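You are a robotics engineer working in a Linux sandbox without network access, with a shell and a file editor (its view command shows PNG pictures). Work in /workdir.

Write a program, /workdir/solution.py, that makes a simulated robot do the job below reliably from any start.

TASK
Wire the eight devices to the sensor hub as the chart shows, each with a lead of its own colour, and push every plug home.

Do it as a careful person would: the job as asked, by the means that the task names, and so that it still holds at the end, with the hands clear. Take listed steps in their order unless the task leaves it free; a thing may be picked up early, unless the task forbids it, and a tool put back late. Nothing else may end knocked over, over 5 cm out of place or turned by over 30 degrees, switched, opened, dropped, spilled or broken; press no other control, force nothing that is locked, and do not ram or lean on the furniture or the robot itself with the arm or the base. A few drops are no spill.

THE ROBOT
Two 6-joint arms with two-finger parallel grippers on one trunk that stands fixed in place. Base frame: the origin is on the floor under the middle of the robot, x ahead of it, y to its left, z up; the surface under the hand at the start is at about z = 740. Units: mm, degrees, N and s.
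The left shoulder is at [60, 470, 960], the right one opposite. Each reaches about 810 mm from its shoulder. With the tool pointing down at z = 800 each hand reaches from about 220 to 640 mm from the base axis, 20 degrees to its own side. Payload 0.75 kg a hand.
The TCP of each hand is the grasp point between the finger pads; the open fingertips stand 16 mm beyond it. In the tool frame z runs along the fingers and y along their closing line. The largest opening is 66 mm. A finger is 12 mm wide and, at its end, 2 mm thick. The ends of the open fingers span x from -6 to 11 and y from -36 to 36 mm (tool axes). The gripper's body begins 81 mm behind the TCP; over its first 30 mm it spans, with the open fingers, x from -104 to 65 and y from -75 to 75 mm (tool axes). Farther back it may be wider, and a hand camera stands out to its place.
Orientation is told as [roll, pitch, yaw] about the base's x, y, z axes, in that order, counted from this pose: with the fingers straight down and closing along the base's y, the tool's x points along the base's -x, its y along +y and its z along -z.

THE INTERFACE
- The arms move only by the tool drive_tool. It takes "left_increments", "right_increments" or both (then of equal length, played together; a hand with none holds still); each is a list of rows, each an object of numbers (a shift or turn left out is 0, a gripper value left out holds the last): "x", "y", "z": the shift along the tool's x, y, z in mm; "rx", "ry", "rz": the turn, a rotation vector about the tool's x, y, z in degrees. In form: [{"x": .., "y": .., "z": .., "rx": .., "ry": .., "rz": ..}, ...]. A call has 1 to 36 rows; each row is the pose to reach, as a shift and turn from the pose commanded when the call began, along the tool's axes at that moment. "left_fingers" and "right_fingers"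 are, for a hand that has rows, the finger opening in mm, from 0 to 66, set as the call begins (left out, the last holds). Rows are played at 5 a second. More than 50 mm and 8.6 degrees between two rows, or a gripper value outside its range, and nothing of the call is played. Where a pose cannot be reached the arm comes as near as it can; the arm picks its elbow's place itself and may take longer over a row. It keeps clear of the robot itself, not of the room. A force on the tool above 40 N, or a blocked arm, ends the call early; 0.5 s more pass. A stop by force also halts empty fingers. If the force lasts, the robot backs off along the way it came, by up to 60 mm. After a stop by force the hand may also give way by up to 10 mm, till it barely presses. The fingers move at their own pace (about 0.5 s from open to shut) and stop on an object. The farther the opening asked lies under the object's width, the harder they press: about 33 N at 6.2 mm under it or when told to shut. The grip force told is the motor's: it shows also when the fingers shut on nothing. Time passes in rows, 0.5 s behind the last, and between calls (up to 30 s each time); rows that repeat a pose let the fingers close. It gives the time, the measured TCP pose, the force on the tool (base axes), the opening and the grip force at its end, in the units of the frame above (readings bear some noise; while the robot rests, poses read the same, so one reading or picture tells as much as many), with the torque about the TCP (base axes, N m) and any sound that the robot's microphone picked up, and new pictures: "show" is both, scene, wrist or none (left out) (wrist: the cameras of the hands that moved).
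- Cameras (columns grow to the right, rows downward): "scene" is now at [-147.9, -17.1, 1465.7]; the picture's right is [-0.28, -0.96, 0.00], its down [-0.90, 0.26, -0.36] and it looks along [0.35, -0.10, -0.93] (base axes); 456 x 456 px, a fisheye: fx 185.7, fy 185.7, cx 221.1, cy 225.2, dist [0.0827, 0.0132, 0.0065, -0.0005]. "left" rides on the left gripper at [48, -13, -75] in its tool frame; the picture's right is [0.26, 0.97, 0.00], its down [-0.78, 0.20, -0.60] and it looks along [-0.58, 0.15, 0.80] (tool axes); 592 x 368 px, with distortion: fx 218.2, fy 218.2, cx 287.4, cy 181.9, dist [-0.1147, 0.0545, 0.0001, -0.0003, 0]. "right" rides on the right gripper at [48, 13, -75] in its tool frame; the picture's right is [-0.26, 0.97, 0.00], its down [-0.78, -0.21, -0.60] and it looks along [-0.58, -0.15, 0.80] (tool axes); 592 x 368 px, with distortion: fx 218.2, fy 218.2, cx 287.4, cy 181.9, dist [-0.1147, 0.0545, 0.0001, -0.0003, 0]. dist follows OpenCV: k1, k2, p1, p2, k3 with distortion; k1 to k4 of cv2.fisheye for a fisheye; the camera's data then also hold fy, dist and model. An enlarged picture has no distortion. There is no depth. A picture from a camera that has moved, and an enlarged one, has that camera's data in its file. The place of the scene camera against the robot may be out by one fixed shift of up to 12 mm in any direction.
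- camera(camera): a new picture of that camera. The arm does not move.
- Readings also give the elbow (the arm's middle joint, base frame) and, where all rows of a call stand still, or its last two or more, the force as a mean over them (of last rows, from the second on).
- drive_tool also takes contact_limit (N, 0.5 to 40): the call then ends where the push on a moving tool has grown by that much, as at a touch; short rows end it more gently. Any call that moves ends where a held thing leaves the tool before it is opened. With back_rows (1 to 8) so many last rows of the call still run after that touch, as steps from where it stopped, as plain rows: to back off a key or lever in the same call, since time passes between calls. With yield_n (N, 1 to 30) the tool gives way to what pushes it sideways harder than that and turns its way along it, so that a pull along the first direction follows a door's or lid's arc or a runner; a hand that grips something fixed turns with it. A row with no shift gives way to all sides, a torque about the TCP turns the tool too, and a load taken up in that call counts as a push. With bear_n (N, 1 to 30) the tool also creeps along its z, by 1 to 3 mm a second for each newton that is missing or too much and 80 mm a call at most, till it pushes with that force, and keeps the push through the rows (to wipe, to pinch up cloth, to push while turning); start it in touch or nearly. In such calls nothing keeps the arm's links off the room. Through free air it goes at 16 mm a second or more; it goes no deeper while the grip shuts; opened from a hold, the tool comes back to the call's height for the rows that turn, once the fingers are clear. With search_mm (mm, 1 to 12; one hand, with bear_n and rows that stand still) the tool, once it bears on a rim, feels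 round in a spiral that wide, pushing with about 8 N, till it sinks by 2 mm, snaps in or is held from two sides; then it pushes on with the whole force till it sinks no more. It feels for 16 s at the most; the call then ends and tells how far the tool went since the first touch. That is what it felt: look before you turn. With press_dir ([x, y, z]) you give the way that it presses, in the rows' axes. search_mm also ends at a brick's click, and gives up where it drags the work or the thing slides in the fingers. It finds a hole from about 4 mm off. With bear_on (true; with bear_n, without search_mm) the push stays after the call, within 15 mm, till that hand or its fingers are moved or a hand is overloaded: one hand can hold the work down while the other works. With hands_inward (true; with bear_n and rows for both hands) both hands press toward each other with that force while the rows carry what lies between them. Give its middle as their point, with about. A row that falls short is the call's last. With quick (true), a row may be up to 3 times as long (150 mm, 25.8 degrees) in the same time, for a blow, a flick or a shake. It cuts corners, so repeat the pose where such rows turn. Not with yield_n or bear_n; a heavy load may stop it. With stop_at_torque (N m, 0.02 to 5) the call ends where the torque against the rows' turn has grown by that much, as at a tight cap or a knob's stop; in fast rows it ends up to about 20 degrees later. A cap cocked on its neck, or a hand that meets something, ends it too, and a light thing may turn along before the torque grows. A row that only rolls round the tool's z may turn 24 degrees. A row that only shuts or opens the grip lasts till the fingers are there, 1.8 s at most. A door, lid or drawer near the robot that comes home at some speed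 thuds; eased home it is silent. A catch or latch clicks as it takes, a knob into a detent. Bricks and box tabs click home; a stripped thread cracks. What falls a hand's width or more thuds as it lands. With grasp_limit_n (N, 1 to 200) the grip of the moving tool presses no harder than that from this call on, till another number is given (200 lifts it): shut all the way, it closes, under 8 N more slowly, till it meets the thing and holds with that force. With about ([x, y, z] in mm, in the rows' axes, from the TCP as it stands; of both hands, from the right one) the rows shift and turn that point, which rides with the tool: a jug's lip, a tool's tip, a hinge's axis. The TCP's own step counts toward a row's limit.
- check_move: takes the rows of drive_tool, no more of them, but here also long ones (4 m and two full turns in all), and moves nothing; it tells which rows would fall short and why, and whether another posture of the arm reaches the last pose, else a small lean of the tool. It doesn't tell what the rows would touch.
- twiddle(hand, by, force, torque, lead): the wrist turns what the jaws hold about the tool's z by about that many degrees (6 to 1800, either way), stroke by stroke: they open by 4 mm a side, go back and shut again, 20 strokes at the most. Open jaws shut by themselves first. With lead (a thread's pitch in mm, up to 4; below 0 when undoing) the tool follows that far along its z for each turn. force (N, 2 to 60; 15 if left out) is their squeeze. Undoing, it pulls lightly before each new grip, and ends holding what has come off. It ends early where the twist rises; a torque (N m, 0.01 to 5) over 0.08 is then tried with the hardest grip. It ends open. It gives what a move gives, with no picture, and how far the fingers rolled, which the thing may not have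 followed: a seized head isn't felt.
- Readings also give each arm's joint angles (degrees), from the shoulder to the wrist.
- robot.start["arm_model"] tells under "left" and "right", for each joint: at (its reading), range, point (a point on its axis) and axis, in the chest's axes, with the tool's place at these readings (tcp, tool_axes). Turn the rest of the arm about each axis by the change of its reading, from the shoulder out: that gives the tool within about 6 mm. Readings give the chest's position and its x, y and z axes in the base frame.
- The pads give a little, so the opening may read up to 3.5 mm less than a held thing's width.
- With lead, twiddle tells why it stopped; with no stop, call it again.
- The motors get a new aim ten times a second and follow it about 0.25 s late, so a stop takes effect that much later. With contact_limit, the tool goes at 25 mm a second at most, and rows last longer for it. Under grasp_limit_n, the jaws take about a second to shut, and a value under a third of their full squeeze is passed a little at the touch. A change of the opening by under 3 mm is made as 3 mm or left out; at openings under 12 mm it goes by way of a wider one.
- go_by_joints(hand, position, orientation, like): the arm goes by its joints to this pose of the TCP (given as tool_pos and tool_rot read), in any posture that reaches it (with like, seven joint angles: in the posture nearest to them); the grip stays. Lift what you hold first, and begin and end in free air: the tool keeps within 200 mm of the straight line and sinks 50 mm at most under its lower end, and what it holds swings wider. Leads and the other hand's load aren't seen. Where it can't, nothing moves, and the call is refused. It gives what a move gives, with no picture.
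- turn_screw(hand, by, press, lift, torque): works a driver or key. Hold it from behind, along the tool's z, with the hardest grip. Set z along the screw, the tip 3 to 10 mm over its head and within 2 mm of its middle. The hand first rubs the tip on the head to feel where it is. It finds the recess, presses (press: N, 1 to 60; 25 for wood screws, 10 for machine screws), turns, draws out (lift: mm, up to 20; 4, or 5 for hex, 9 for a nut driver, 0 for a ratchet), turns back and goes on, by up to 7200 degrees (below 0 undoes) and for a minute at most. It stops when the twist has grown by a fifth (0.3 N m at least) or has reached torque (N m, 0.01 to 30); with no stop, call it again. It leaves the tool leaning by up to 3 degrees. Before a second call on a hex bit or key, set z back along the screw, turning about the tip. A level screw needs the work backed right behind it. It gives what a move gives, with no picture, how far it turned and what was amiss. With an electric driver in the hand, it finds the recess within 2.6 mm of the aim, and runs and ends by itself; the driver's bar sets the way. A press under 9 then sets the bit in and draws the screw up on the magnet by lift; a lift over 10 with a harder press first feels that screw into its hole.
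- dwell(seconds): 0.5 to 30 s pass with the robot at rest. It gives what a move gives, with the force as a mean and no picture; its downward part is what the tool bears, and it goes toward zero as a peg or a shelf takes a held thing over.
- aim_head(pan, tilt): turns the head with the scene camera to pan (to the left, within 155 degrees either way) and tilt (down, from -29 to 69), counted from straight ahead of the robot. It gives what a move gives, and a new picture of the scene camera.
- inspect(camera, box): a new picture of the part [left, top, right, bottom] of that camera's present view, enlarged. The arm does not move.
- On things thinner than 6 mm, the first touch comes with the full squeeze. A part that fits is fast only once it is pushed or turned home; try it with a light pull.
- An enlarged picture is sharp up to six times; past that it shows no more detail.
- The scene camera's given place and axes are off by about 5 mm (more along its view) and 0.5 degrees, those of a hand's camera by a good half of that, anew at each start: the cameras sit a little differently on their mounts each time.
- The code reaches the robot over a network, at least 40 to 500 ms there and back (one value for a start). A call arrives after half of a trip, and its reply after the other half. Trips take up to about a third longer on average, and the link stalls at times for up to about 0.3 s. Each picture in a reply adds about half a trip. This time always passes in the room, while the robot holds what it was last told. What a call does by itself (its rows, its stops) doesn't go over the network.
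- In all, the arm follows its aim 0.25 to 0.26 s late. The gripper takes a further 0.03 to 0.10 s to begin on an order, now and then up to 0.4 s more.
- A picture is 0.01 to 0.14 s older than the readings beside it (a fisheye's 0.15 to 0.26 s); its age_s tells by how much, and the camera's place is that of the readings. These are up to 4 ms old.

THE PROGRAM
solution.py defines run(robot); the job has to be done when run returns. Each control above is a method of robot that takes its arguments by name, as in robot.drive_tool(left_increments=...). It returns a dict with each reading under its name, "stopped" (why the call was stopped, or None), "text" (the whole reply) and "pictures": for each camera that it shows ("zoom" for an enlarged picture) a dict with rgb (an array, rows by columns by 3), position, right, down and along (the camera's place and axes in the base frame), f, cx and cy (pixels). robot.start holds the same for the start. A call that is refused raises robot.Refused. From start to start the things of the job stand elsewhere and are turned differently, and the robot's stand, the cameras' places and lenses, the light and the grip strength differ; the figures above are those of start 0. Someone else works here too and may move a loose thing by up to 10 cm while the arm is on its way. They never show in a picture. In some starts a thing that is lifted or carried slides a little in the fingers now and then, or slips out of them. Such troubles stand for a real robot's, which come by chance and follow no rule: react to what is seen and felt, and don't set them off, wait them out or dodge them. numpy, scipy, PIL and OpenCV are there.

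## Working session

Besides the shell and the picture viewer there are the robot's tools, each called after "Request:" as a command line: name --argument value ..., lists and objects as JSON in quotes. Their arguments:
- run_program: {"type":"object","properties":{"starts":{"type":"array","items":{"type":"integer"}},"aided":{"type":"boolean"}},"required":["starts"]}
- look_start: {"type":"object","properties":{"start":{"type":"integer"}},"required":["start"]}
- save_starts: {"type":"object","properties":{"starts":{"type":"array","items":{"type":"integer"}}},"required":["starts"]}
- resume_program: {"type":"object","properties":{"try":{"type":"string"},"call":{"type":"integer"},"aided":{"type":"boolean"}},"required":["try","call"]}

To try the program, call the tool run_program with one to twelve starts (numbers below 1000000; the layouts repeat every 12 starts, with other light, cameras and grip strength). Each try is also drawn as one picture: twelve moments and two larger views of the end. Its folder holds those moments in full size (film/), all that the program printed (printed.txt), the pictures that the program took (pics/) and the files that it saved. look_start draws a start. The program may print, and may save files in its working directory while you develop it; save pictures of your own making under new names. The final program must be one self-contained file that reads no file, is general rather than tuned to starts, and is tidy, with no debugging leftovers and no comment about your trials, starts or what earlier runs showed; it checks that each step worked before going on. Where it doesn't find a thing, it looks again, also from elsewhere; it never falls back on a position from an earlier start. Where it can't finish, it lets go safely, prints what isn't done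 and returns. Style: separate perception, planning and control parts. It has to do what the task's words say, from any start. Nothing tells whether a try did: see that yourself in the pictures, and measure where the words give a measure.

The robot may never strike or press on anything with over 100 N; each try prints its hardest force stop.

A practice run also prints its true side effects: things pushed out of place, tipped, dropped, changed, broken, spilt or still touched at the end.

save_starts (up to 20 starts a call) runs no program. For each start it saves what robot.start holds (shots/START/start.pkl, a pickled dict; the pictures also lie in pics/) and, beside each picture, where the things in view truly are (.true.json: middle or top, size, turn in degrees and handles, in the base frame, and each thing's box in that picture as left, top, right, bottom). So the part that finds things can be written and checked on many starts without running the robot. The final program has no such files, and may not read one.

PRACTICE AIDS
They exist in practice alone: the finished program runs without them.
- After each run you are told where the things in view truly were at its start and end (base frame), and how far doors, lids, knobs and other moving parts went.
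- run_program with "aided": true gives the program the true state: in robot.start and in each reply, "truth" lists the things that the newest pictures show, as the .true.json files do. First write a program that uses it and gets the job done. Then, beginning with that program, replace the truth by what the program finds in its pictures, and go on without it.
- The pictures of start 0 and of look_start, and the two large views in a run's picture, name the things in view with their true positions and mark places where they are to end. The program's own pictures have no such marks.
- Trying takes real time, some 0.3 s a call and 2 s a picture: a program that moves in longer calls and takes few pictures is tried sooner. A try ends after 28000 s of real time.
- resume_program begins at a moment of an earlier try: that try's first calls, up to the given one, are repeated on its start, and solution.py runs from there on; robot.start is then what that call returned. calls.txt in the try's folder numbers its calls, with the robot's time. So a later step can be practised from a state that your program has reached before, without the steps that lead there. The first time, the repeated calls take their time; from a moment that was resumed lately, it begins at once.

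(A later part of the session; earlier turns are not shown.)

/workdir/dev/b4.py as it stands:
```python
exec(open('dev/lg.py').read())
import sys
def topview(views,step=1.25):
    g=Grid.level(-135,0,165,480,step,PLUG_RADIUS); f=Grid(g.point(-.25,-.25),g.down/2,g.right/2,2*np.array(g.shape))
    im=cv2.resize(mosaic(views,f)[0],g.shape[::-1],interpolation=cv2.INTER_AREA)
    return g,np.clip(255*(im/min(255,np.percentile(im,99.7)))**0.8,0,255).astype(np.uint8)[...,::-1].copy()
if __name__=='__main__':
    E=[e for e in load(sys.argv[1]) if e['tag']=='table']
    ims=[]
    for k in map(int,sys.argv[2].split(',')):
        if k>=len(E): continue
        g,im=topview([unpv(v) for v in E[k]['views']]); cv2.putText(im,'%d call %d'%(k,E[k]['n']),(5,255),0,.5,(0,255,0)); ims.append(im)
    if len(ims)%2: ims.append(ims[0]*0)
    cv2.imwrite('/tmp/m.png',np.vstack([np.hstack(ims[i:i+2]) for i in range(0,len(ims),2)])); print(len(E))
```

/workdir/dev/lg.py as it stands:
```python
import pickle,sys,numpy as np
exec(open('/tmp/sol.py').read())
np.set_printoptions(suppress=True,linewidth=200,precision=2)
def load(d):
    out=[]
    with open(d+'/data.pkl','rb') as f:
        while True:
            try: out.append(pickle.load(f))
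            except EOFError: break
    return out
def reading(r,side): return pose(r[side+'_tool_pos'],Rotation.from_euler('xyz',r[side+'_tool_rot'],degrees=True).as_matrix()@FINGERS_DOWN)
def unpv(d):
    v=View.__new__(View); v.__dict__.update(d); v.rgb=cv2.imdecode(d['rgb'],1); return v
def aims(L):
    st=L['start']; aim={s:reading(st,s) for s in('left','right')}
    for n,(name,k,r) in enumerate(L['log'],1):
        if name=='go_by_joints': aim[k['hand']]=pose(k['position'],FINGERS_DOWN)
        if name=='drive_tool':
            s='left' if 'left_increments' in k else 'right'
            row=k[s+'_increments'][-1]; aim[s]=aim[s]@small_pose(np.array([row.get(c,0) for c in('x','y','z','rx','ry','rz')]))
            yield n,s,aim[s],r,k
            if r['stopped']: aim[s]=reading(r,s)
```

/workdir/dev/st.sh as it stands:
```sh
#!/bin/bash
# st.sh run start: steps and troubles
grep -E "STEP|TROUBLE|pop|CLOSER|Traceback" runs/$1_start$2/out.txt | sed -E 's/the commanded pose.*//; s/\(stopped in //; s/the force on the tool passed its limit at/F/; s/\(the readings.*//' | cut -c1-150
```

View /tmp/m.png

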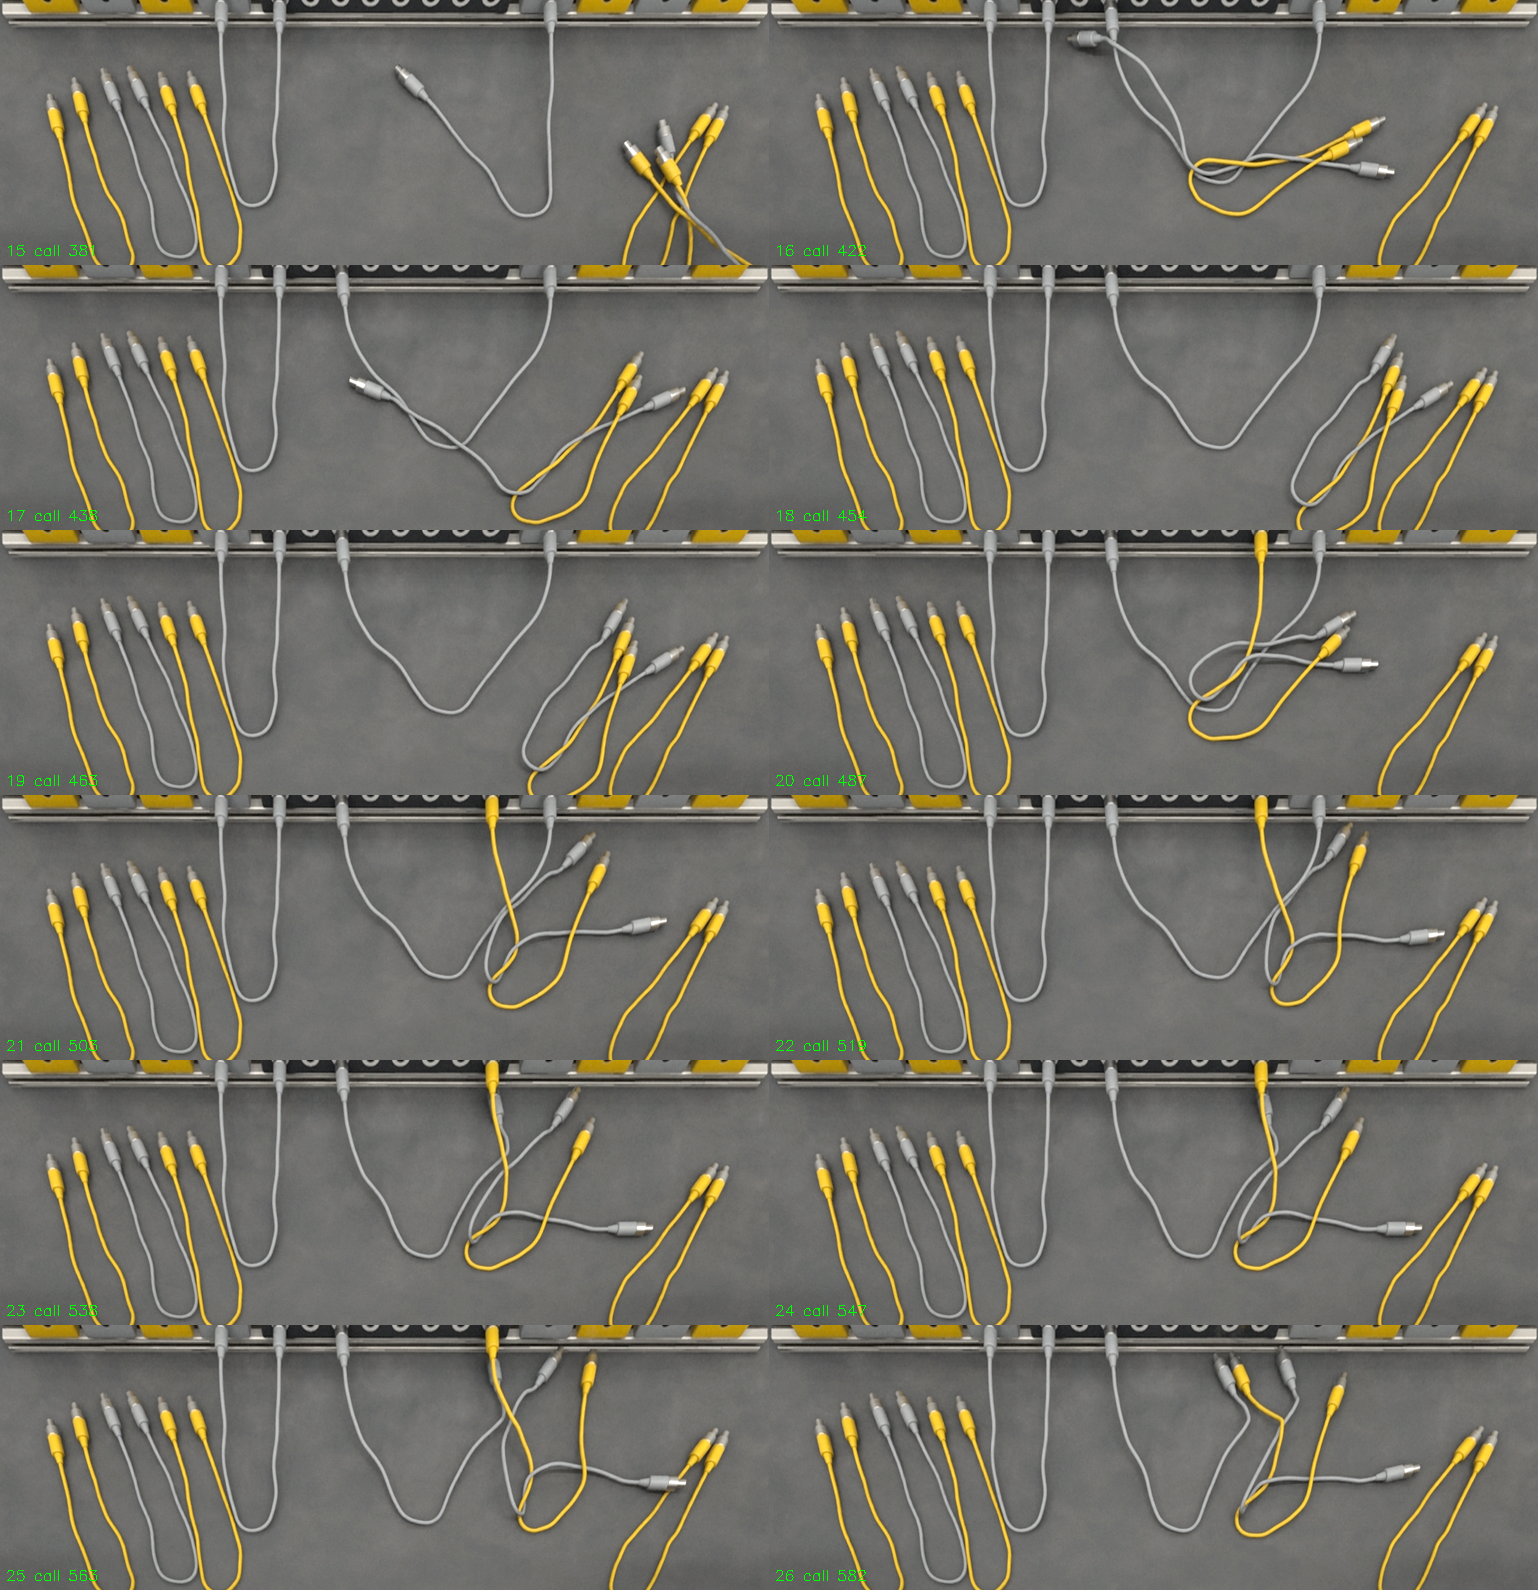

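```bash
cd /workdir; awk '$1>=128 && $1<=208' runs/018_start29/out.txt | sed -E 's/ trim.*//; s/ +/ /g' | awk '($1<160||$1>=192)' | cut -c1-260; python dev/b4.py runs/018_start29 5,6,7,9,10,12,13,14
```

```text
128 194s leads 1:(-96,380,7 h11 s0.82) (-116,412,7 h11 s0.81) | 2:(-76,308,7 h21 s0.80) (-81,342,7 h20 s0.87) | 3:(-86,150,7 h-10 s0.89) (-80,197,7 h-1 s0.85) | 4:(-140,14,7 h11 s0.86) (-142,62,7 h19 s0.83) | 5:(-82,-43,7 h-20 s0.77) (-94,-85,7 h-11 s0.76) | 6
128 194s STEP 7 right (-63,-282,7 h1 s0.83) -> (-90,-344,7 h-18 s1.00) spot 0 lean 18 roll 0/0 hazard 0.0 cost 0.1
129 201s move [ -85.95 -281.74 73.47] miss [ 0.48 -0.76 0.13] F [-7.5 -3.5 2.2]
130 201s fit [-1.47 2.38 -0.25] [-0.04 1.55 -0.25] z 7.2 score 0.80
131 203s move [ -75.67 -279.54 37.33] miss [0.87 0.18 0.95] F [-7.5 -3.8 3.7]
132 204s move [ -71.97 -279.41 25.92] miss [0.05 0.13 0.47] F [-7.4 -3.5 3.6]
133 205s move [ -69.5 -279.31 18.31] miss [-0.58 0.99 0.48] F [-6.8 -3.4 4.1]
135 208s move [ -92.41 -280.17 88.86] miss [-1.78 0.68 -1.45] F [ 9. 4.2 -5.4]
135 208s width 13.1
136 211s move [ -98.29 -341.25 29.72] miss [ 0.07 -0.09 1. ] F [-6.1 -2.3 4.5]
137 212s move [ -94.77 -342.42 19.81] miss [0.31 1.04 0.3 ] F [-6.7 -2.2 4.7]
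140 216s move [-115.35 -336.61 86.11] miss [-3.37 1.4 -1.88] F [ 7.4 3.2 -5.6]
144 218s leads 1:(-96,380,7 h11 s0.82) (-116,412,7 h11 s0.81) | 2:(-76,308,7 h21 s0.80) (-81,342,7 h20 s0.86) | 3:(-84,150,7 h-10 s0.88) (-80,197,7 h-1 s0.85) | 4:(-140,14,7 h11 s0.86) (-142,62,7 h19 s0.82) | 5:(-82,-43,7 h-20 s0.76) (-94,-85,7 h-11 s0.77) | 6
144 218s STEP 7 right (-66,-286,7 h-9 s0.85) -> (-90,-304,7 h-19 s1.00) spot 0 lean 18 roll 0/0 hazard 0.0 cost 0.1
145 228s move [ -88.64 -282.26 73.47] miss [-0.39 1.62 -0.41] F [-8.4 -3.6 3. ]
146 228s fit [-2.08 2.26 -0.24] [ 0.27 1.86 -0.26] z 7.2 score 0.86
147 230s move [ -79.19 -282.28 37.33] miss [-0.12 0.13 0.07] F [-7.1 -3.2 4. ]
148 230s move [ -75.51 -282.76 25.92] miss [-0.94 0.46 -0.1 ] F [-7.8 -3.2 4.7]
149 232s move [ -73.06 -283.09 18.31] miss [-0.6 -0.1 0.1] F [-7.1 -2.7 4.7]
151 235s move [ -95.79 -280.09 88.86] miss [-0.98 -0.25 -0.91] F [ 8.4 3.9 -5.7]
151 235s width 13.3
152 237s move [ -98.27 -301.19 29.72] miss [0.54 0.52 0.53] F [-6.5 -2.8 3.9]
153 238s move [ -94.76 -302.38 19.81] miss [-1.13 -0.48 -1.75] F [-9.4 -3.2 9.7]
156 243s move [-113.74 -294.86 88.55] miss [-3.15 -1.57 -0.84] F [ 8. 4.1 -4.3]
192 299s leads 1:(-96,380,7 h11 s0.82) (-116,412,7 h11 s0.81) | 2:(-76,308,7 h21 s0.79) (-81,342,7 h20 s0.86) | 3:(-87,234,7 h20 s0.91) (-90,270,7 h20 s0.91) | 4:(-140,14,7 h11 s0.86) (-142,62,7 h19 s0.82) | 5:(-82,-43,7 h-20 s0.77) (-94,-85,7 h-11 s0.77) | 6:
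192 299s STEP 6 right (-140,-178,7 h30 s0.87) -> (-80,-272,7 h-1 s1.00) spot 0 lean 10 roll 0/0 hazard 0.0 cost 0.0
193 307s move [-151.05 -184.68 74.61] miss [-0.84 -0.61 1.35] F [-6.9 -5.2 2.9]
194 307s fit [-0.09 3.22 -0.24] [-0.63 1.07 -0.25] z 7.2 score 0.76
195 309s move [-145.35 -178.28 37.19] miss [-0.16 0.49 -1.72] F [-7.2 -5.2 3.2]
196 310s move [-143.57 -177.2 25.37] miss [ 0.55 0.27 -1.12] F [-6.8 -5.9 3.5]
197 311s move [-142.38 -176.48 17.49] miss [ 0.5 -0.05 -1.38] F [-7.1 -5.2 4. ]
199 315s move [-153.02 -182.93 88.04] miss [ 1.46 -1.22 -0.15] F [ 5.9 4.6 -5.3]
199 315s width 13.3
200 317s move [ -85.35 -271.88 29.31] miss [-0.66 -0.49 -0.45] F [-7.9 -4.3 4.1]
201 318s move [ -83.27 -271.93 18.99] miss [-1. 1.56 -2.26] F [-8. -4.4 7.6]
204 323s move [ -93.7 -272.51 90.36] miss [-1.6 0.47 0.51] F [ 9. 4.2 -4.7]
208 325s leads 1:(-96,380,7 h11 s0.82) (-116,412,7 h12 s0.81) | 2:(-76,308,7 h21 s0.79) (-81,342,7 h20 s0.86) | 3:(-87,234,7 h20 s0.92) (-90,270,7 h20 s0.91) | 4:(-140,14,7 h11 s0.86) (-142,62,7 h19 s0.82) | 5:(-82,-43,7 h-20 s0.77) (-94,-85,7 h-11 s0.76) | 6:
208 325s STEP 4 left (-142,62,7 h19 s0.82) -> 195.0 spot 0 lean 25 roll 0/0 hazard 0.0 cost 0.0
45
```

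View /tmp/m.png

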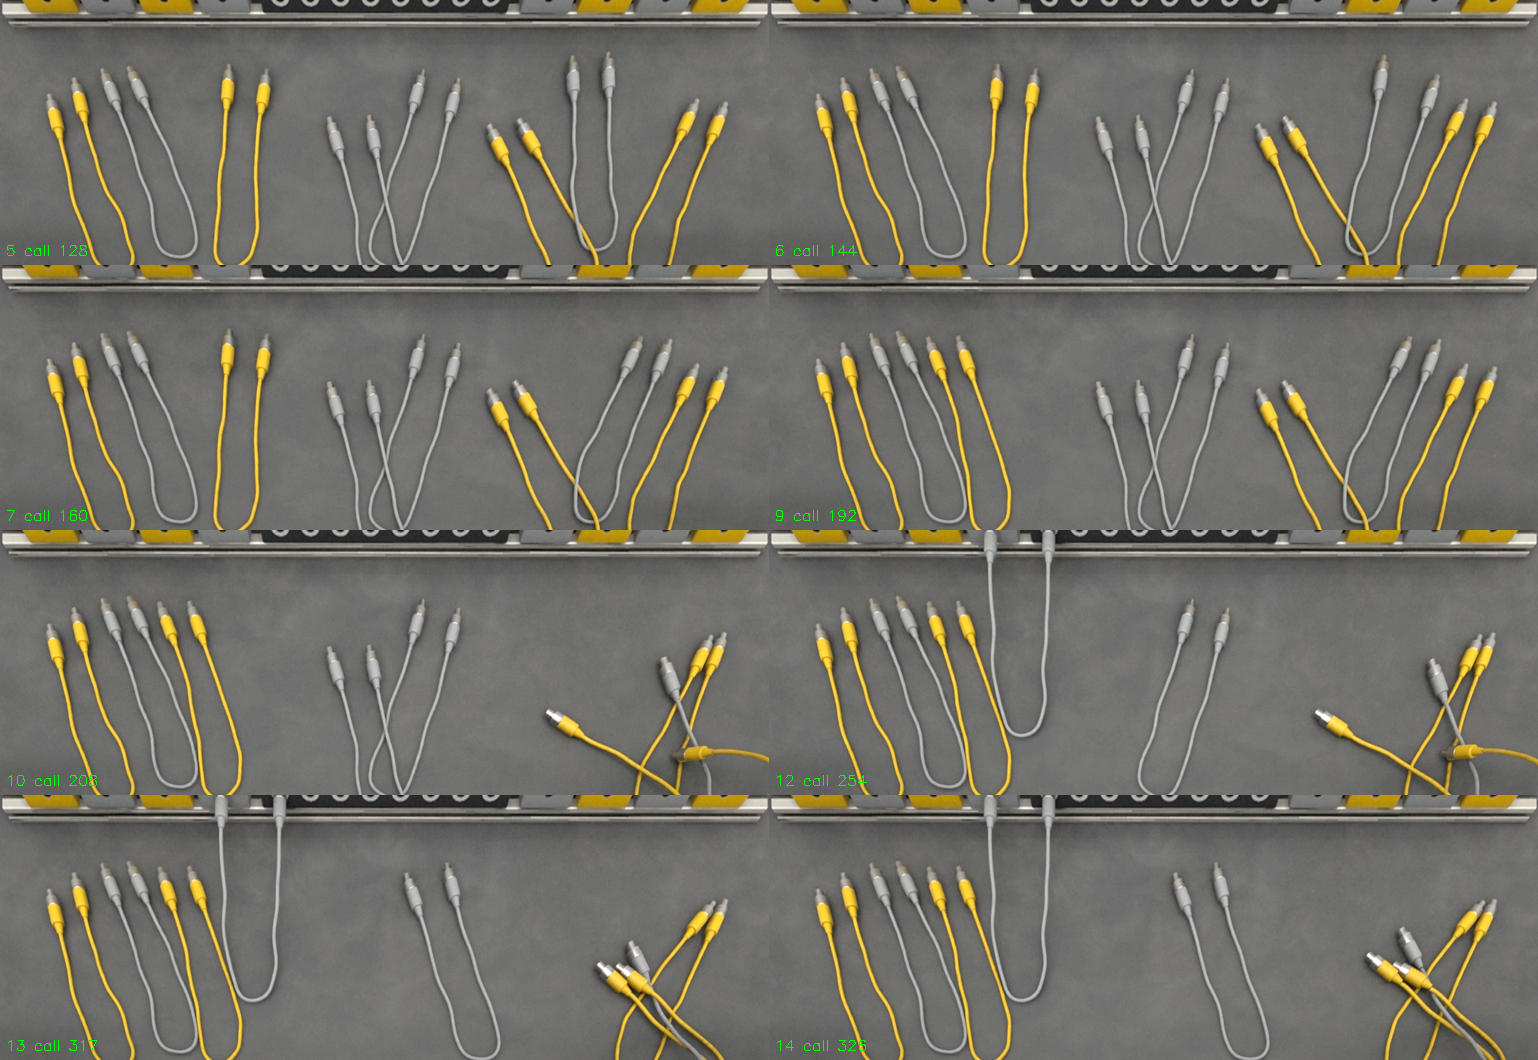

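```bash
cd /workdir; dev/st.sh 018 33 | sed -E 's/ s[01]\.[0-9]+//g; s/,7 h/ h/g; s/ cost.*//; s/hazard/hz/; s/STEP //' | cut -d' ' -f1,3- | head -24; python - <<'EOF'
exec(open('dev/lg.py').read())
E=load('runs/018_start33'); print([e['n'] for e in E if e['tag']=='fit'][:40])
EOF
```

```text
48 1 left (-150,359 h-9) -> (-130,372 h-8) spot 0 lean 10 roll 0/0 hz 0.0
64 2 left (-129,270 h-40) -> (-90,336 h-17) spot 0 lean 10 roll 0/0 hz 1.6
80 2 left (-141,248 h-30) -> (-110,304 h-17) spot 0 lean 10 roll 0/0 hz 0.0
96 2 left (-96,282 h-28) -> (-80,340 h-14) spot 11 lean 10 roll 0/0 hz 0.0
105 TROUBLE the left arm was stopped row 2 (left hand): F 49 N 
116 1 left (-130,392 h-10) -> (-150,412 h0) spot -44 lean 10 roll 0/0 hz 0.0
132 2 left (-90,281 h-38) -> (-80,336 h-13) spot -9 lean 10 roll 0/0 hz 0.0
148 7 right (-141,-283 h9) -> (-80,-336 h-7) spot 0 lean 10 roll 0/0 hz 0.0
164 7 right (-105,-244 h22) -> (-90,-304 h7) spot 0 lean 10 roll 0/0 hz 0.0
180 3 left (-135,179 h19) -> (-120,272 h35) spot -72 lean 10 roll 0/0 hz 0.0
196 3 left (-93,150 h-20) -> (-80,272 h23) spot 0 lean 10 roll 0/0 hz 0.0
212 1 left (-128,370 h2) -> (-80,384 h7) spot 0 lean 10 roll 0/0 hz 0.3
228 2 left (-34,326 h-13) -> (-90,340 h-7) spot -22 lean 18 roll 0/0 hz 0.0
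244 6 right (-72,-206 h1) -> (-90,-272 h-14) spot 0 lean 10 roll 0/0 hz 0.0
249 TROUBLE the fingers landed on something
256 6 right (-75,-205 h9) -> (-90,-272 h-14) spot -9 lean 10 roll 0/0 hz 0.0
261 TROUBLE the fingers landed on something
268 6 right (-68,-206 h9) -> (-90,-272 h-13) spot 11 lean 18 roll 0/0 hz 0.0
273 TROUBLE the fingers landed on something
280 6 right (-60,-208 h10) -> (-90,-272 h-10) spot 0 lean 18 roll 0/0 hz 2.0
285 TROUBLE the fingers landed on something
292 4 left (-28,116 h-42) -> 195.0 spot 0 lean 32 roll 0/0 hz 0.0
315 4 left (-84,96 h-42) -> 126.0 spot 0 lean 25 roll 0/-8 hz 0.0
339 5 right (-78,-88 h22) -> -195.0 spot 0 lean 25 roll 0/0 hz 0.0
[50, 66, 82, 98, 118, 134, 150, 166, 182, 198, 214, 230, 246, 258, 270, 282, 294, 301, 317, 324, 341, 353, 365, 374, 386, 398, 414, 423, 430, 444, 451, 458, 476, 485, 497, 506, 515, 528, 540, 552]
```

```bash
cd /workdir; wc -l src/*.py; cat src/00_head.py src/10_geometry.py src/15_arm.py
```

```text
   47 src/00_head.py
  183 src/10_geometry.py
  103 src/15_arm.py
  173 src/20_rack.py
  338 src/25_leads.py
  148 src/28_close.py
  237 src/30_plan.py
  393 src/40_control.py
  126 src/50_job.py
 1748 total
"""Wires the eight devices to the sensor hub as the chart shows.

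Lengths are in mm, angles in degrees, poses are 4x4 matrices. Unless said otherwise,
places are in the rack frame, which the head camera finds anew in every run: its origin
lies on the table under the middle of the rack's face, x points into the rack, z up.
"""
import contextlib
import copy
import itertools
import math
from dataclasses import dataclass, replace

import cv2
import numpy as np
from scipy import ndimage
from scipy.optimize import least_squares, linear_sum_assignment
from scipy.spatial import cKDTree
from scipy.spatial.transform import Rotation

# Dimensions of the equipment.
TABLE_Z = 740.0
SOCKET_Z = 42.0
DEVICE_Y = (405.0, 335.0, 265.0, 195.0, -195.0, -265.0, -335.0, -405.0)
PORT_Y = tuple(126.0 - 36.0 * k for k in range(8))
HOLE_RADIUS = 5.05
RING_RADIUS = 10.5

# A plug's outline as (place along its axis from the middle, radius); the tip is last.
PLUG_OUTLINE = np.array([(-27.5, 3.0), (-16.6, 5.1), (-16.5, 6.0), (-15.0, 7.45), (6.3, 7.45),
                         (6.5, 7.2), (17.5, 7.2), (17.6, 4.3), (27.5, 4.3)])
PLUG_HALF = 27.5
PLUG_RADIUS = 7.45
SEAT_DEPTH = 10.0
CABLE_RADIUS = 2.2
CABLE_LENGTH = 408.0

X, Y, Z = np.eye(3)


class Trouble(Exception):
    """A step did not work out."""


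class NoPlug(Trouble):
    """A close look did not show the plug that was expected."""


# ======================================================================================
# Geometry
# ======================================================================================

def turn(vector):
    """Rotation matrix of a rotation vector in degrees."""
    return cv2.Rodrigues(np.radians(np.asarray(vector, float)))[0]


def turn_vector(matrix):
    return Rotation.from_matrix(matrix).as_rotvec(degrees=True)


def pose(position=(0, 0, 0), rotation=np.eye(3)):
    result = np.eye(4)
    result[:3, :3], result[:3, 3] = rotation, position
    return result


def small_pose(values):
    """Pose of three shifts and a rotation vector."""
    return pose(values[:3], turn(values[3:6]))


def inverse(frame):
    return pose(-frame[:3, :3].T @ frame[:3, 3], frame[:3, :3].T)


def apply(frame, points):
    return np.asarray(points, float) @ frame[:3, :3].T + frame[:3, 3]


def shifted(frame, shift):
    return pose(frame[:3, 3] + shift, frame[:3, :3])


def difference(goal, frame):
    """Shift and rotation vector that lead from a pose to the goal."""
    return np.r_[goal[:3, 3] - frame[:3, 3], turn_vector(goal[:3, :3] @ frame[:3, :3].T)]


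def unit(vectors):
    return vectors / np.maximum(np.linalg.norm(vectors, axis=-1, keepdims=True), 1e-9)


def wrap(angle):
    return (angle + 180.0) % 360.0 - 180.0


def direction(heading):
    angle = np.radians(heading)
    return np.stack([np.cos(angle), np.sin(angle), 0.0 * angle], -1)


def heading_of(vectors):
    return np.degrees(np.arctan2(vectors[..., 1], vectors[..., 0]))


FINGERS_DOWN = np.diag([-1.0, 1.0, -1.0])


def tool_rotation(heading=0.0, lean=0.0, roll=0.0):
    """Fingers down, leaning towards the heading and rolled about it."""
    return turn(heading * Z) @ turn(roll * X) @ turn(-lean * Y) @ FINGERS_DOWN


class Grid:
    """A raster on a plane: pixel (row, column) lies at corner + row * down + column * right."""

    def __init__(self, corner, down, right, shape):
        self.corner, self.down, self.right = (np.array(v, float) for v in (corner, down, right))
        self.shape = tuple(int(round(n)) for n in shape)

    @classmethod
    def upright(cls, y, z, half_width, half_height, step, x=0.0):
        """On a plane parallel to the rack's face, as seen from the robot."""
        return cls((x, y + half_width, z + half_height), -step * Z, -step * Y,
                   (2 * half_height / step + 1, 2 * half_width / step + 1))

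    @classmethod
    def level(cls, x, y, half_depth, half_width, step, z):
        """On a level plane, as seen from above."""
        return cls((x + half_depth, y + half_width, z), -step * X, -step * Y,
                   (2 * half_depth / step + 1, 2 * half_width / step + 1))

    def point(self, row, column):
        return self.corner + np.multiply.outer(row, self.down) + np.multiply.outer(column, self.right)

    def points(self):
        return self.point(*np.indices(self.shape))

    def pixel(self, points):
        offset = np.asarray(points) - self.corner
        return tuple(offset @ axis / (axis @ axis) for axis in (self.down, self.right))


class View:
    """A picture with the lens and the pose of its camera."""

    def __init__(self, picture):
        self.rgb = np.asarray(picture['rgb'])
        self.focal = np.array([picture['f'], picture.get('fy', picture['f'])], float)
        self.centre = np.array([picture['cx'], picture['cy']], float)
        self.model, self.dist = picture.get('model'), picture.get('dist')
        axes = np.array([picture['right'], picture['down'], picture['along']], float).T
        self.pose = pose(picture['position'], Rotation.from_matrix(axes).as_matrix())

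    @property
    def eye(self):
        return self.pose[:3, 3]

    def moved(self, frame):
        view = copy.copy(self)
        view.pose = frame @ self.pose
        return view

    def project(self, points):
        local = apply(inverse(self.pose), points)
        flat = local[..., :2] / np.maximum(local[..., 2:], 1e-3)
        square = (flat ** 2).sum(-1, keepdims=True)
        if self.model == 'fisheye':
            angle = np.arctan(np.sqrt(square))
            bent = angle * np.polyval([*self.dist[3::-1], 1.0], angle ** 2)
            flat = unit(flat) * bent
        elif self.dist is not None:
            k1, k2, p1, p2, k3 = self.dist
            square = np.minimum(square, 4.0)
            skew = np.array([p2, p1])
            flat = flat * (np.polyval([k3, k2, k1, 1.0], square) + 2 * flat @ skew[:, None]) + square * skew
        return flat * self.focal + self.centre

    def rays(self, pixels):
        """Directions of sight in an enlarged picture, which has no distortion."""
        flat = (np.asarray(pixels, float) - self.centre) / self.focal
        return unit(np.concatenate([flat, np.ones_like(flat[..., :1])], -1) @ self.pose[:3, :3].T)

    def contains(self, pixels, margin=2):
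        return ((pixels > margin) & (pixels < np.array(self.rgb.shape[1::-1]) - 1 - margin)).all(-1)

    def sample(self, points):
        """Colours at a raster of points, and which of them are in the picture."""
        pixels = self.project(points).astype(np.float32)
        return cv2.remap(self.rgb, pixels, None, cv2.INTER_CUBIC), self.contains(pixels)


def mosaic(views, grid):
    """The pictures laid onto a grid, later ones on top, and which part of it they cover."""
    points = grid.points()
    image, seen = np.zeros(grid.shape + (3,), np.uint8), np.zeros(grid.shape, bool)
    for view in views:
        colours, inside = view.sample(points)
        image[inside] = colours[inside]
        seen |= inside
    return image, seen


def peak(scores):
    """Row and column of the maximum to a fraction of a pixel, and its score (0 at the border)."""
    row, column = np.unravel_index(scores.argmax(), scores.shape)
    if not (0 < row < scores.shape[0] - 1 and 0 < column < scores.shape[1] - 1):
        return row, column, 0.0

    def vertex(before, top, after):
        return (after - before) / (2 * (2 * top - before - after) + 1e-9)

    return (row + vertex(*scores[row - 1:row + 2, column]),
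            column + vertex(*scores[row, column - 1:column + 2]), float(scores[row, column]))


def tone(image):
    """Brightness, compressed so that dark and light parts show alike contrast."""
    return np.sqrt(0.3 * image.max(-1) + 0.7 * image.min(-1) + 4.0).astype(np.float32)


def yellowness(colours):
    red, green, blue = np.moveaxis(np.asarray(colours, np.float32), -1, 0)
    return (np.minimum(red, 1.3 * green) - blue) / (red + 10.0)


def colour_name(colours):
    return 'yellow' if np.median(yellowness(colours)) > 0.4 else 'grey'


class Kinematics:
    """An arm's six joints as its readings tell them, in the base frame."""

    def __init__(self, model, chest):
        self.used = [j for j, axis in enumerate(model['axis']) if np.any(axis)]
        self.home, self.limits = (np.array(model[key], float)[self.used] for key in ('at', 'range'))
        self.points = apply(chest, np.array(model['point'])[self.used])
        self.axes = unit(np.array(model['axis'], float)[self.used]) @ chest[:3, :3].T
        axes = Rotation.from_matrix(np.array(model['tool_axes']).T).as_matrix()
        self.tool = chest @ pose(model['tcp'], axes)

    def chain(self, joints):
        """The tool's pose, and a point and the axis of each joint."""
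        frame, points, axes = np.eye(4), [], []
        for point, axis, angle in zip(self.points, self.axes, joints - self.home):
            points.append(apply(frame, point))
            axes.append(frame[:3, :3] @ axis)
            rotation = turn(axis * angle)
            frame = frame @ pose(point - rotation @ point, rotation)
        return frame @ self.tool, np.array(points), np.array(axes)

    def forward(self, joints):
        return self.chain(joints)[0]

    def jacobian(self, joints):
        """Shift and turn of the tool for a degree of each joint."""
        tool, points, axes = self.chain(joints)
        return np.c_[np.radians(np.cross(axes, tool[:3, 3] - points)), axes].T

    def solve(self, goal, joints):
        """The joint angles near the given ones that reach the goal, or None."""
        for _ in range(80):
            step = np.linalg.solve(self.jacobian(joints), difference(goal, self.forward(joints)))
            largest = np.abs(step).max()
            joints = joints + step * min(1.0, 10.0 / max(largest, 1e-9))
            if largest < 1e-3:
                return joints
        return None

    def loads(self, joints):
        """The lever with which the weight beyond each joint turns it, as a part of the upper arm's length."""
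        tool, points, axes = self.chain(joints)
        hand = apply(tool, (0, 0, -110))
        middles = np.array([hand, (points[2] + hand) / 2, (points[3] + hand) / 2, hand, hand, hand])
        return (np.cross(middles - points, -Z) * axes).sum(1) / np.linalg.norm(self.points[2] - self.points[1])


class Calibration:
    """Where a hand truly is in the rack frame for given joint readings.

    The readings are out by an offset and a sag of each joint. These, the camera's seat on
    the hand and the place of the base are fitted to what the hand's camera sees of the rack.
    """
    SPREAD = np.r_[[2.0] * 6, [1.0] * 6, [3.0] * 3, [0.3] * 3, 12, 12, 1.0, 0.1, 0.1, 1.0]

    def __init__(self, kinematics, base, mount):
        self.kinematics, self.given_base, self.given_mount = kinematics, base, mount
        self.sights = []
        self._set(np.zeros(len(self.SPREAD)))

    def _set(self, values):
        self.values, self.offset, self.sag = values, values[:6], values[6:12]
        self.mount = self.given_mount @ small_pose(values[12:18])
        self.base = small_pose(values[18:]) @ self.given_base

    def _errors(self, joints):
        return self.offset + self.sag * self.kinematics.loads(joints)

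    def tool(self, joints):
        return self.base @ self.kinematics.forward(joints + self._errors(joints))

    def joints(self, tool, near):
        """The joint readings at which the hand has this true pose, or None."""
        true = self.kinematics.solve(inverse(self.base) @ tool, near + self._errors(near))
        return None if true is None else true - self._errors(true - self._errors(true))

    def posture(self, tool):
        """For a tool pose: the reach from shoulder to wrist, the wrist's bend, its downward part and its twist."""
        _, shoulder, elbow, _, wrist, _ = self.kinematics.points
        upper, lower = np.linalg.norm(elbow - shoulder), np.linalg.norm(wrist - elbow)
        span = apply(tool @ inverse(self.kinematics.tool), wrist) - apply(self.base, shoulder)
        reach, outward = np.linalg.norm(span), unit(span)
        up = unit(Z - outward * outward[2])
        cos = min((lower ** 2 + reach ** 2 - upper ** 2) / (2 * lower * reach), 1.0)
        sin = math.sqrt(1 - cos ** 2)
        along, below = tool[:3, 2] @ (cos * outward - sin * up), tool[:3, 2] @ (-sin * outward - cos * up)
        twist = heading_of(np.cross(tool[:3, 1], Z)) - heading_of(span)
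        return reach, math.degrees(math.acos(along)), math.degrees(math.atan2(below, along)), twist

    def place(self, view, joints):
        """The view of the hand's camera at these joint readings, in the rack frame."""
        given = self.kinematics.forward(joints) @ self.given_mount
        return view.moved(self.tool(joints) @ self.mount @ inverse(given))

    def fit(self):
        def errors(values):
            self._set(values)
            misses = [(self.place(v, q).project(p) - uv).ravel() / 0.6 for v, q, p, uv in self.sights]
            return np.concatenate(misses + [values / self.SPREAD])

        self._set(least_squares(errors, self.values, loss='soft_l1', x_scale=self.SPREAD).x)
```

```bash
cd /workdir; cat src/30_plan.py
```

```text
# ======================================================================================
# Planning
# ======================================================================================

OPENING = 22.0
HAND_POINTS = np.array([(across * (6.5 + 0.33 * t), side * (OPENING / 2 + out * (2 + 0.3 * t)), 16 - t)
                        for t in range(0, 71, 5) for across in (-1, -0.5, 0, 0.5, 1) for side in (-1, 1) for out in (0, 1)]
                       + [(x, side * 21, z) for x, z in ((-97, -90), (65, -70)) for side in (-1, 1)])


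def backed(tool, distance):
    """The pose so far back along the fingers."""
    return shifted(tool, -distance * tool[:3, 2])


def holding(held, tip, roll):
    """The tool's pose at which a held plug, given in the tool frame, points into the rack with its tip at this point."""
    rotation = tool_rotation(0, math.degrees(math.atan2(held.axis[2], -held.axis[0])), roll)
    return pose(tip - rotation @ held.at(PLUG_HALF), rotation)


@dataclass
class Grip:
    """Which arm takes a plug, at which spot of the plug's frame, and how its fingers lean and roll."""
    arm: object
    spot: np.ndarray
    lean: float
    roll: float
    socket_roll: float = 0.0
    hazard: float = 0.0
    cost: float = 0.0

    @property
    def overhang(self):
        """How far the plug's middle is from the fingers."""
        return np.linalg.norm(self.spot[:2, 3])

    def held(self):
        """Where a plug that is taken by its middle will sit in the tool frame."""
        lean = math.radians(self.lean)
        rotation = tool_rotation(0, self.lean)
        height = 16 * math.cos(lean) + 10 * math.sin(lean) + 0.24 * abs(self.roll) - PLUG_RADIUS
        return Plug(np.array([height * math.tan(lean) + 1.5, 0, -height]) @ rotation, X @ rotation)

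    def on(self, plug):
        """The tool's pose for taking this plug from the table."""
        return plug.frame @ self.spot @ holding(self.held(), (PLUG_HALF, 0, PLUG_RADIUS), self.roll)


@dataclass
class Step:
    """A plug is to be seated in a socket, or else to be laid at a better place."""
    lead: Lead
    plug: Plug
    grip: Grip
    socket: float = None
    place: Plug = None


def strain(arm, tool, longest):
    """How awkward a pose is: a stretched arm is imprecise and a straight wrist is singular."""
    reach, bend, side, twist = arm.calibration.posture(tool)
    if reach > longest or bend < 7 or bend > 105 or (side < -1 and bend < 20) or abs(twist) > 160:
        return np.inf
    return (max(reach - longest + 50, 0) / 22) ** 2 + (max(17 - bend, 0) / 4) ** 2 + (max(-side, 0) / 3) ** 2


def hazard(tool, clutter):
    """How likely open fingers at this pose are to catch a cable or to hit a plug or the rack."""
    hand = apply(tool, HAND_POINTS)
    if (((hand[:, 0] > -6) & (hand[:, 2] < 100)) | ((hand[:, 0] > 8) & (hand[:, 2] < 160))).any():
        return np.inf
    along = np.linspace(-PLUG_HALF, PLUG_HALF - 1, 19)
    gap = min([(np.linalg.norm(hand[:, None] - plug.at(along), axis=2) - plug_radius(along)).min()
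               for plug in clutter.seated if np.linalg.norm(plug.centre - tool[:3, 3]) < 90], default=2)
    points, weights = clutter.around(tool[:3, 3], 50)
    x, y, z = apply(inverse(tool), points).T
    outside = np.maximum(np.abs(x) - 7 - 0.25 * (16 - z), np.abs(y) - OPENING / 2 - 3)
    caught = np.sort(np.clip(1 - outside / 5, 0, 1) * weights)[-4:].sum() / 4
    return np.inf if gap < -1 else 8 * caught + 3 * max(2 - gap, 0)


def assign_links(leads, links):
    """Gives each link the lead of its colour that lies in the same order from left to right."""
    for colour in {link.colour for link in links}:
        mine = sorted((lead for lead in leads if lead.colour == colour), key=lambda lead: sum(p.centre[1] for p in lead.plugs))
        for lead, link in zip(mine, sorted((link for link in links if link.colour == colour), key=lambda link: link.device)):
            lead.link = link


def open_ends(lead):
    """(plug, socket) for each end of a lead that is still to be seated, such that the cable gets no loop."""
    taken = [plug.socket for plug in lead.seated()]
    sockets = sorted(y for y in (lead.link.device, lead.link.port) if y not in taken)
    plugs = sorted(lead.loose(), key=lambda plug: plug.centre[1])
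    if len(plugs) == 2 and lead.cable is not None:
        headings = np.r_[180, heading_of(-plugs[0].axis), heading_of(np.diff(lead.course(plugs[0]), axis=0)), plugs[1].heading, 0]
        if wrap(np.diff(headings)).sum() > 0:
            plugs.reverse()
    return list(zip(plugs, sockets))


def lane(link, socket):
    """Where a plug waits for its socket: beside the place at which the cables of the inner devices hang."""
    return link.device + math.copysign(1, link.device) * (7 if socket == link.device else -30)


def intrusion(plug, lane_y, links):
    """How far a plug lies inside the stretch that the cables of these links will hang over, or short of its lane."""
    y = plug.centre[1]
    depths = [min(y - min(link.device, link.port), max(link.device, link.port) - y) + 40 for link in links]
    depths += [abs(lane_y) - y * np.sign(lane_y) for link in links if link.device * lane_y > 0]
    return max(depths + [0])


class Planner:
    """Chooses the next step.

    A wired cable hangs over the table, where fingers that reach for a plug would catch it.
    So the inner devices are wired first, and the other leads are laid aside before that.
    """
    PATIENCE, MOST_FAILURES, MOST_SHIFTS = 4, 12, 8

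    def __init__(self, arms, leads):
        self.arms, self.leads = arms, leads
        self.setbacks = []

    def queue(self):
        """The unfinished leads in the order in which they are to be wired."""
        def rank(lead):
            return lead.failures // self.PATIENCE, abs(lead.link.device), abs(lead.link.device - lead.link.port)

        return sorted((lead for lead in self.leads if lead.loose() and lead.failures < self.MOST_FAILURES), key=rank)

    def next_step(self, table):
        """What to do next for the first lead of the queue, or None if none of its plugs can be taken."""
        queue = self.queue()
        for count in range(len(queue) - 1, 0, -1):
            step = self._make_room(queue[count], [lead.link for lead in queue[:count]], table)
            if step:
                return step
        lead = queue[0]
        for plug, socket in sorted(open_ends(lead), key=lambda end: -abs(end[0].centre[1] - end[1])):
            step = plug.score and self._advance(lead, plug, socket, Clutter(table, self.leads, plug))
            if step:
                return step
        return None

    def _make_room(self, lead, links, table):
        """The step that lays a plug of this lead out of the way of the links, if there is need for it."""
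        for plug, socket in sorted(open_ends(lead), key=lambda end: end[1] != lead.link.device):
            y = lane(lead.link, socket)
            if plug.score and lead.shifts < self.MOST_SHIFTS and intrusion(plug, y, links) > 12:
                step = self._shift(lead, plug, socket, Clutter(table, self.leads, plug))
                if step and intrusion(step.place, y, links) < intrusion(plug, y, links) - 9:
                    return step
        return None

    def _advance(self, lead, plug, socket, clutter):
        """Seats the plug, unless it is safer to fetch it out into the open first."""
        wiring, allowed = self._wiring(lead, plug, socket, clutter), 2.5 + 0.3 * lead.shifts
        if wiring and wiring.grip.hazard < allowed:
            return wiring
        shift = self._shift(lead, plug, socket, clutter)
        return wiring if wiring and (not shift or wiring.grip.hazard < shift.grip.hazard + allowed) else shift

    def _grips(self, plug, spot, leans, clutter):
        """The ways in which a plug can be taken at a spot."""
        for arm, lean, roll in itertools.product(self.arms, leans, (0, 8)):
            grip = Grip(arm, spot, lean, -arm.sign * roll)
            tool = grip.on(plug)
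            grip.cost = strain(arm, tool, 586) + (roll / 6) ** 2
            if np.isfinite(grip.cost):
                grip.hazard = hazard(tool, clutter) + 2 * count_near(self.setbacks, (plug.frame @ spot)[:3, 3])
                grip.cost += grip.hazard
            if np.isfinite(grip.cost):
                yield grip

    def _wiring(self, lead, plug, socket, clutter):
        """The best way for one arm both to take the plug and to seat it, or None."""
        options = []
        for grip in self._grips(plug, np.eye(4), (16, 19, 22, 25, 28, 32, 36), clutter):
            for roll in -grip.arm.sign * np.array([0, 8, 16, 23, 29, 35]):
                tool = holding(grip.held(), socket_point(socket) + SEAT_DEPTH * X, roll)
                cost = grip.cost + strain(grip.arm, tool, 570) + (roll / 25) ** 2 + ((grip.lean - 24) / 8) ** 2
                options.append(replace(grip, socket_roll=roll, cost=cost))
        best = min((grip for grip in options if np.isfinite(grip.cost)), key=lambda grip: grip.cost, default=None)
        return best and Step(lead, plug, best, socket=socket)

    def _shift(self, lead, plug, socket, clutter):
        """The best way to take a plug, if need be by its cable, and to lay it at a free place, or None."""
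        course = lead.course(plug)
        spots = [pose(along * X) for along in (0, 11, -9, -22)]
        spots += [inverse(plug.frame) @ pose((*course[k, :2], -1.5), turn(heading_of(course[k - 2] - course[k + 2]) * Z))
                  for k in (3, 6, 10, 15, 20) if k + 2 < len(course)]
        grips = [replace(grip, cost=grip.cost + math.sqrt(grip.overhang) / 3 + ((grip.lean - 12) / 16) ** 2)
                 for spot in spots for grip in self._grips(plug, spot, (0, 10, 18, 26, 34), clutter)]
        places = self._places(lead, plug, lane(lead.link, socket), clutter)
        options = [(grip.cost + cost + strain(grip.arm, grip.on(place), 586), Step(lead, plug, grip, place=place))
                   for arm in self.arms for grip in sorted((g for g in grips if g.arm is arm), key=lambda g: g.cost)[:4]
                   for cost, place in places]
        return min((option for option in options if np.isfinite(option[0])), key=lambda option: option[0], default=(0, None))[1]

    @staticmethod
    def _places(lead, plug, y, clutter):
        """(cost, place) for the freest places near a lane that suit the cable, the best of each strip of the table."""
        centres = np.moveaxis(np.mgrid[-270:-79:10, -448:449:4, PLUG_RADIUS:PLUG_RADIUS + 1], 0, -1).reshape(-1, 3)
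        course = lead.course(plug)
        bight = course[45] if len(course) > 45 else plug.centre - 200 * X
        axes = direction(np.clip(heading_of(centres - bight), -35, 35))
        gaps = clutter.clearance(centres + np.multiply.outer(np.arange(-28, 21, 8), axes)).min(0)
        slack = np.linalg.norm(plug.centre - bight) - np.linalg.norm(centres - bight, axis=1)
        costs = ((np.maximum(21 - gaps, 0) / 3) ** 2 + np.abs(centres[:, 1] - y) / 10 + ((centres[:, 0] + 125) / 55) ** 2
                 + np.maximum(slack, 0) / 40 + 3 * (np.linalg.norm(centres - plug.centre, axis=1) < 15))
        for anchor in lead.seated():
            span = np.linalg.norm(centres - PLUG_HALF * axes - anchor.at(-PLUG_HALF), axis=1)
            costs[span > CABLE_LENGTH - 70] = np.inf
        order = np.argsort(costs)
        best = order[np.unique(centres[order, 1] // 64, return_index=True)[1]]
        return [(costs[k], Plug(centres[k], axes[k])) for k in best]


class HoleSearch:
    """Where a hole may lie, relative to where it seems to be, after tries that missed it."""

    def __init__(self):
        self.offsets = np.moveaxis(np.mgrid[-4:4.1:0.2, -4:4.1:0.2], 0, -1)
        self.belief = (1 + ((self.offsets / (1.3, 1.8)) ** 2).sum(-1)) ** -2

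    def missed(self, offset):
        self.belief *= 1 - 0.85 * np.exp(-((self.offsets - offset) ** 2).sum(-1) ** 2)

    def best(self):
        chance = ndimage.gaussian_filter(self.belief, 3.5)
        return self.offsets[np.unravel_index(chance.argmax(), chance.shape)]
```

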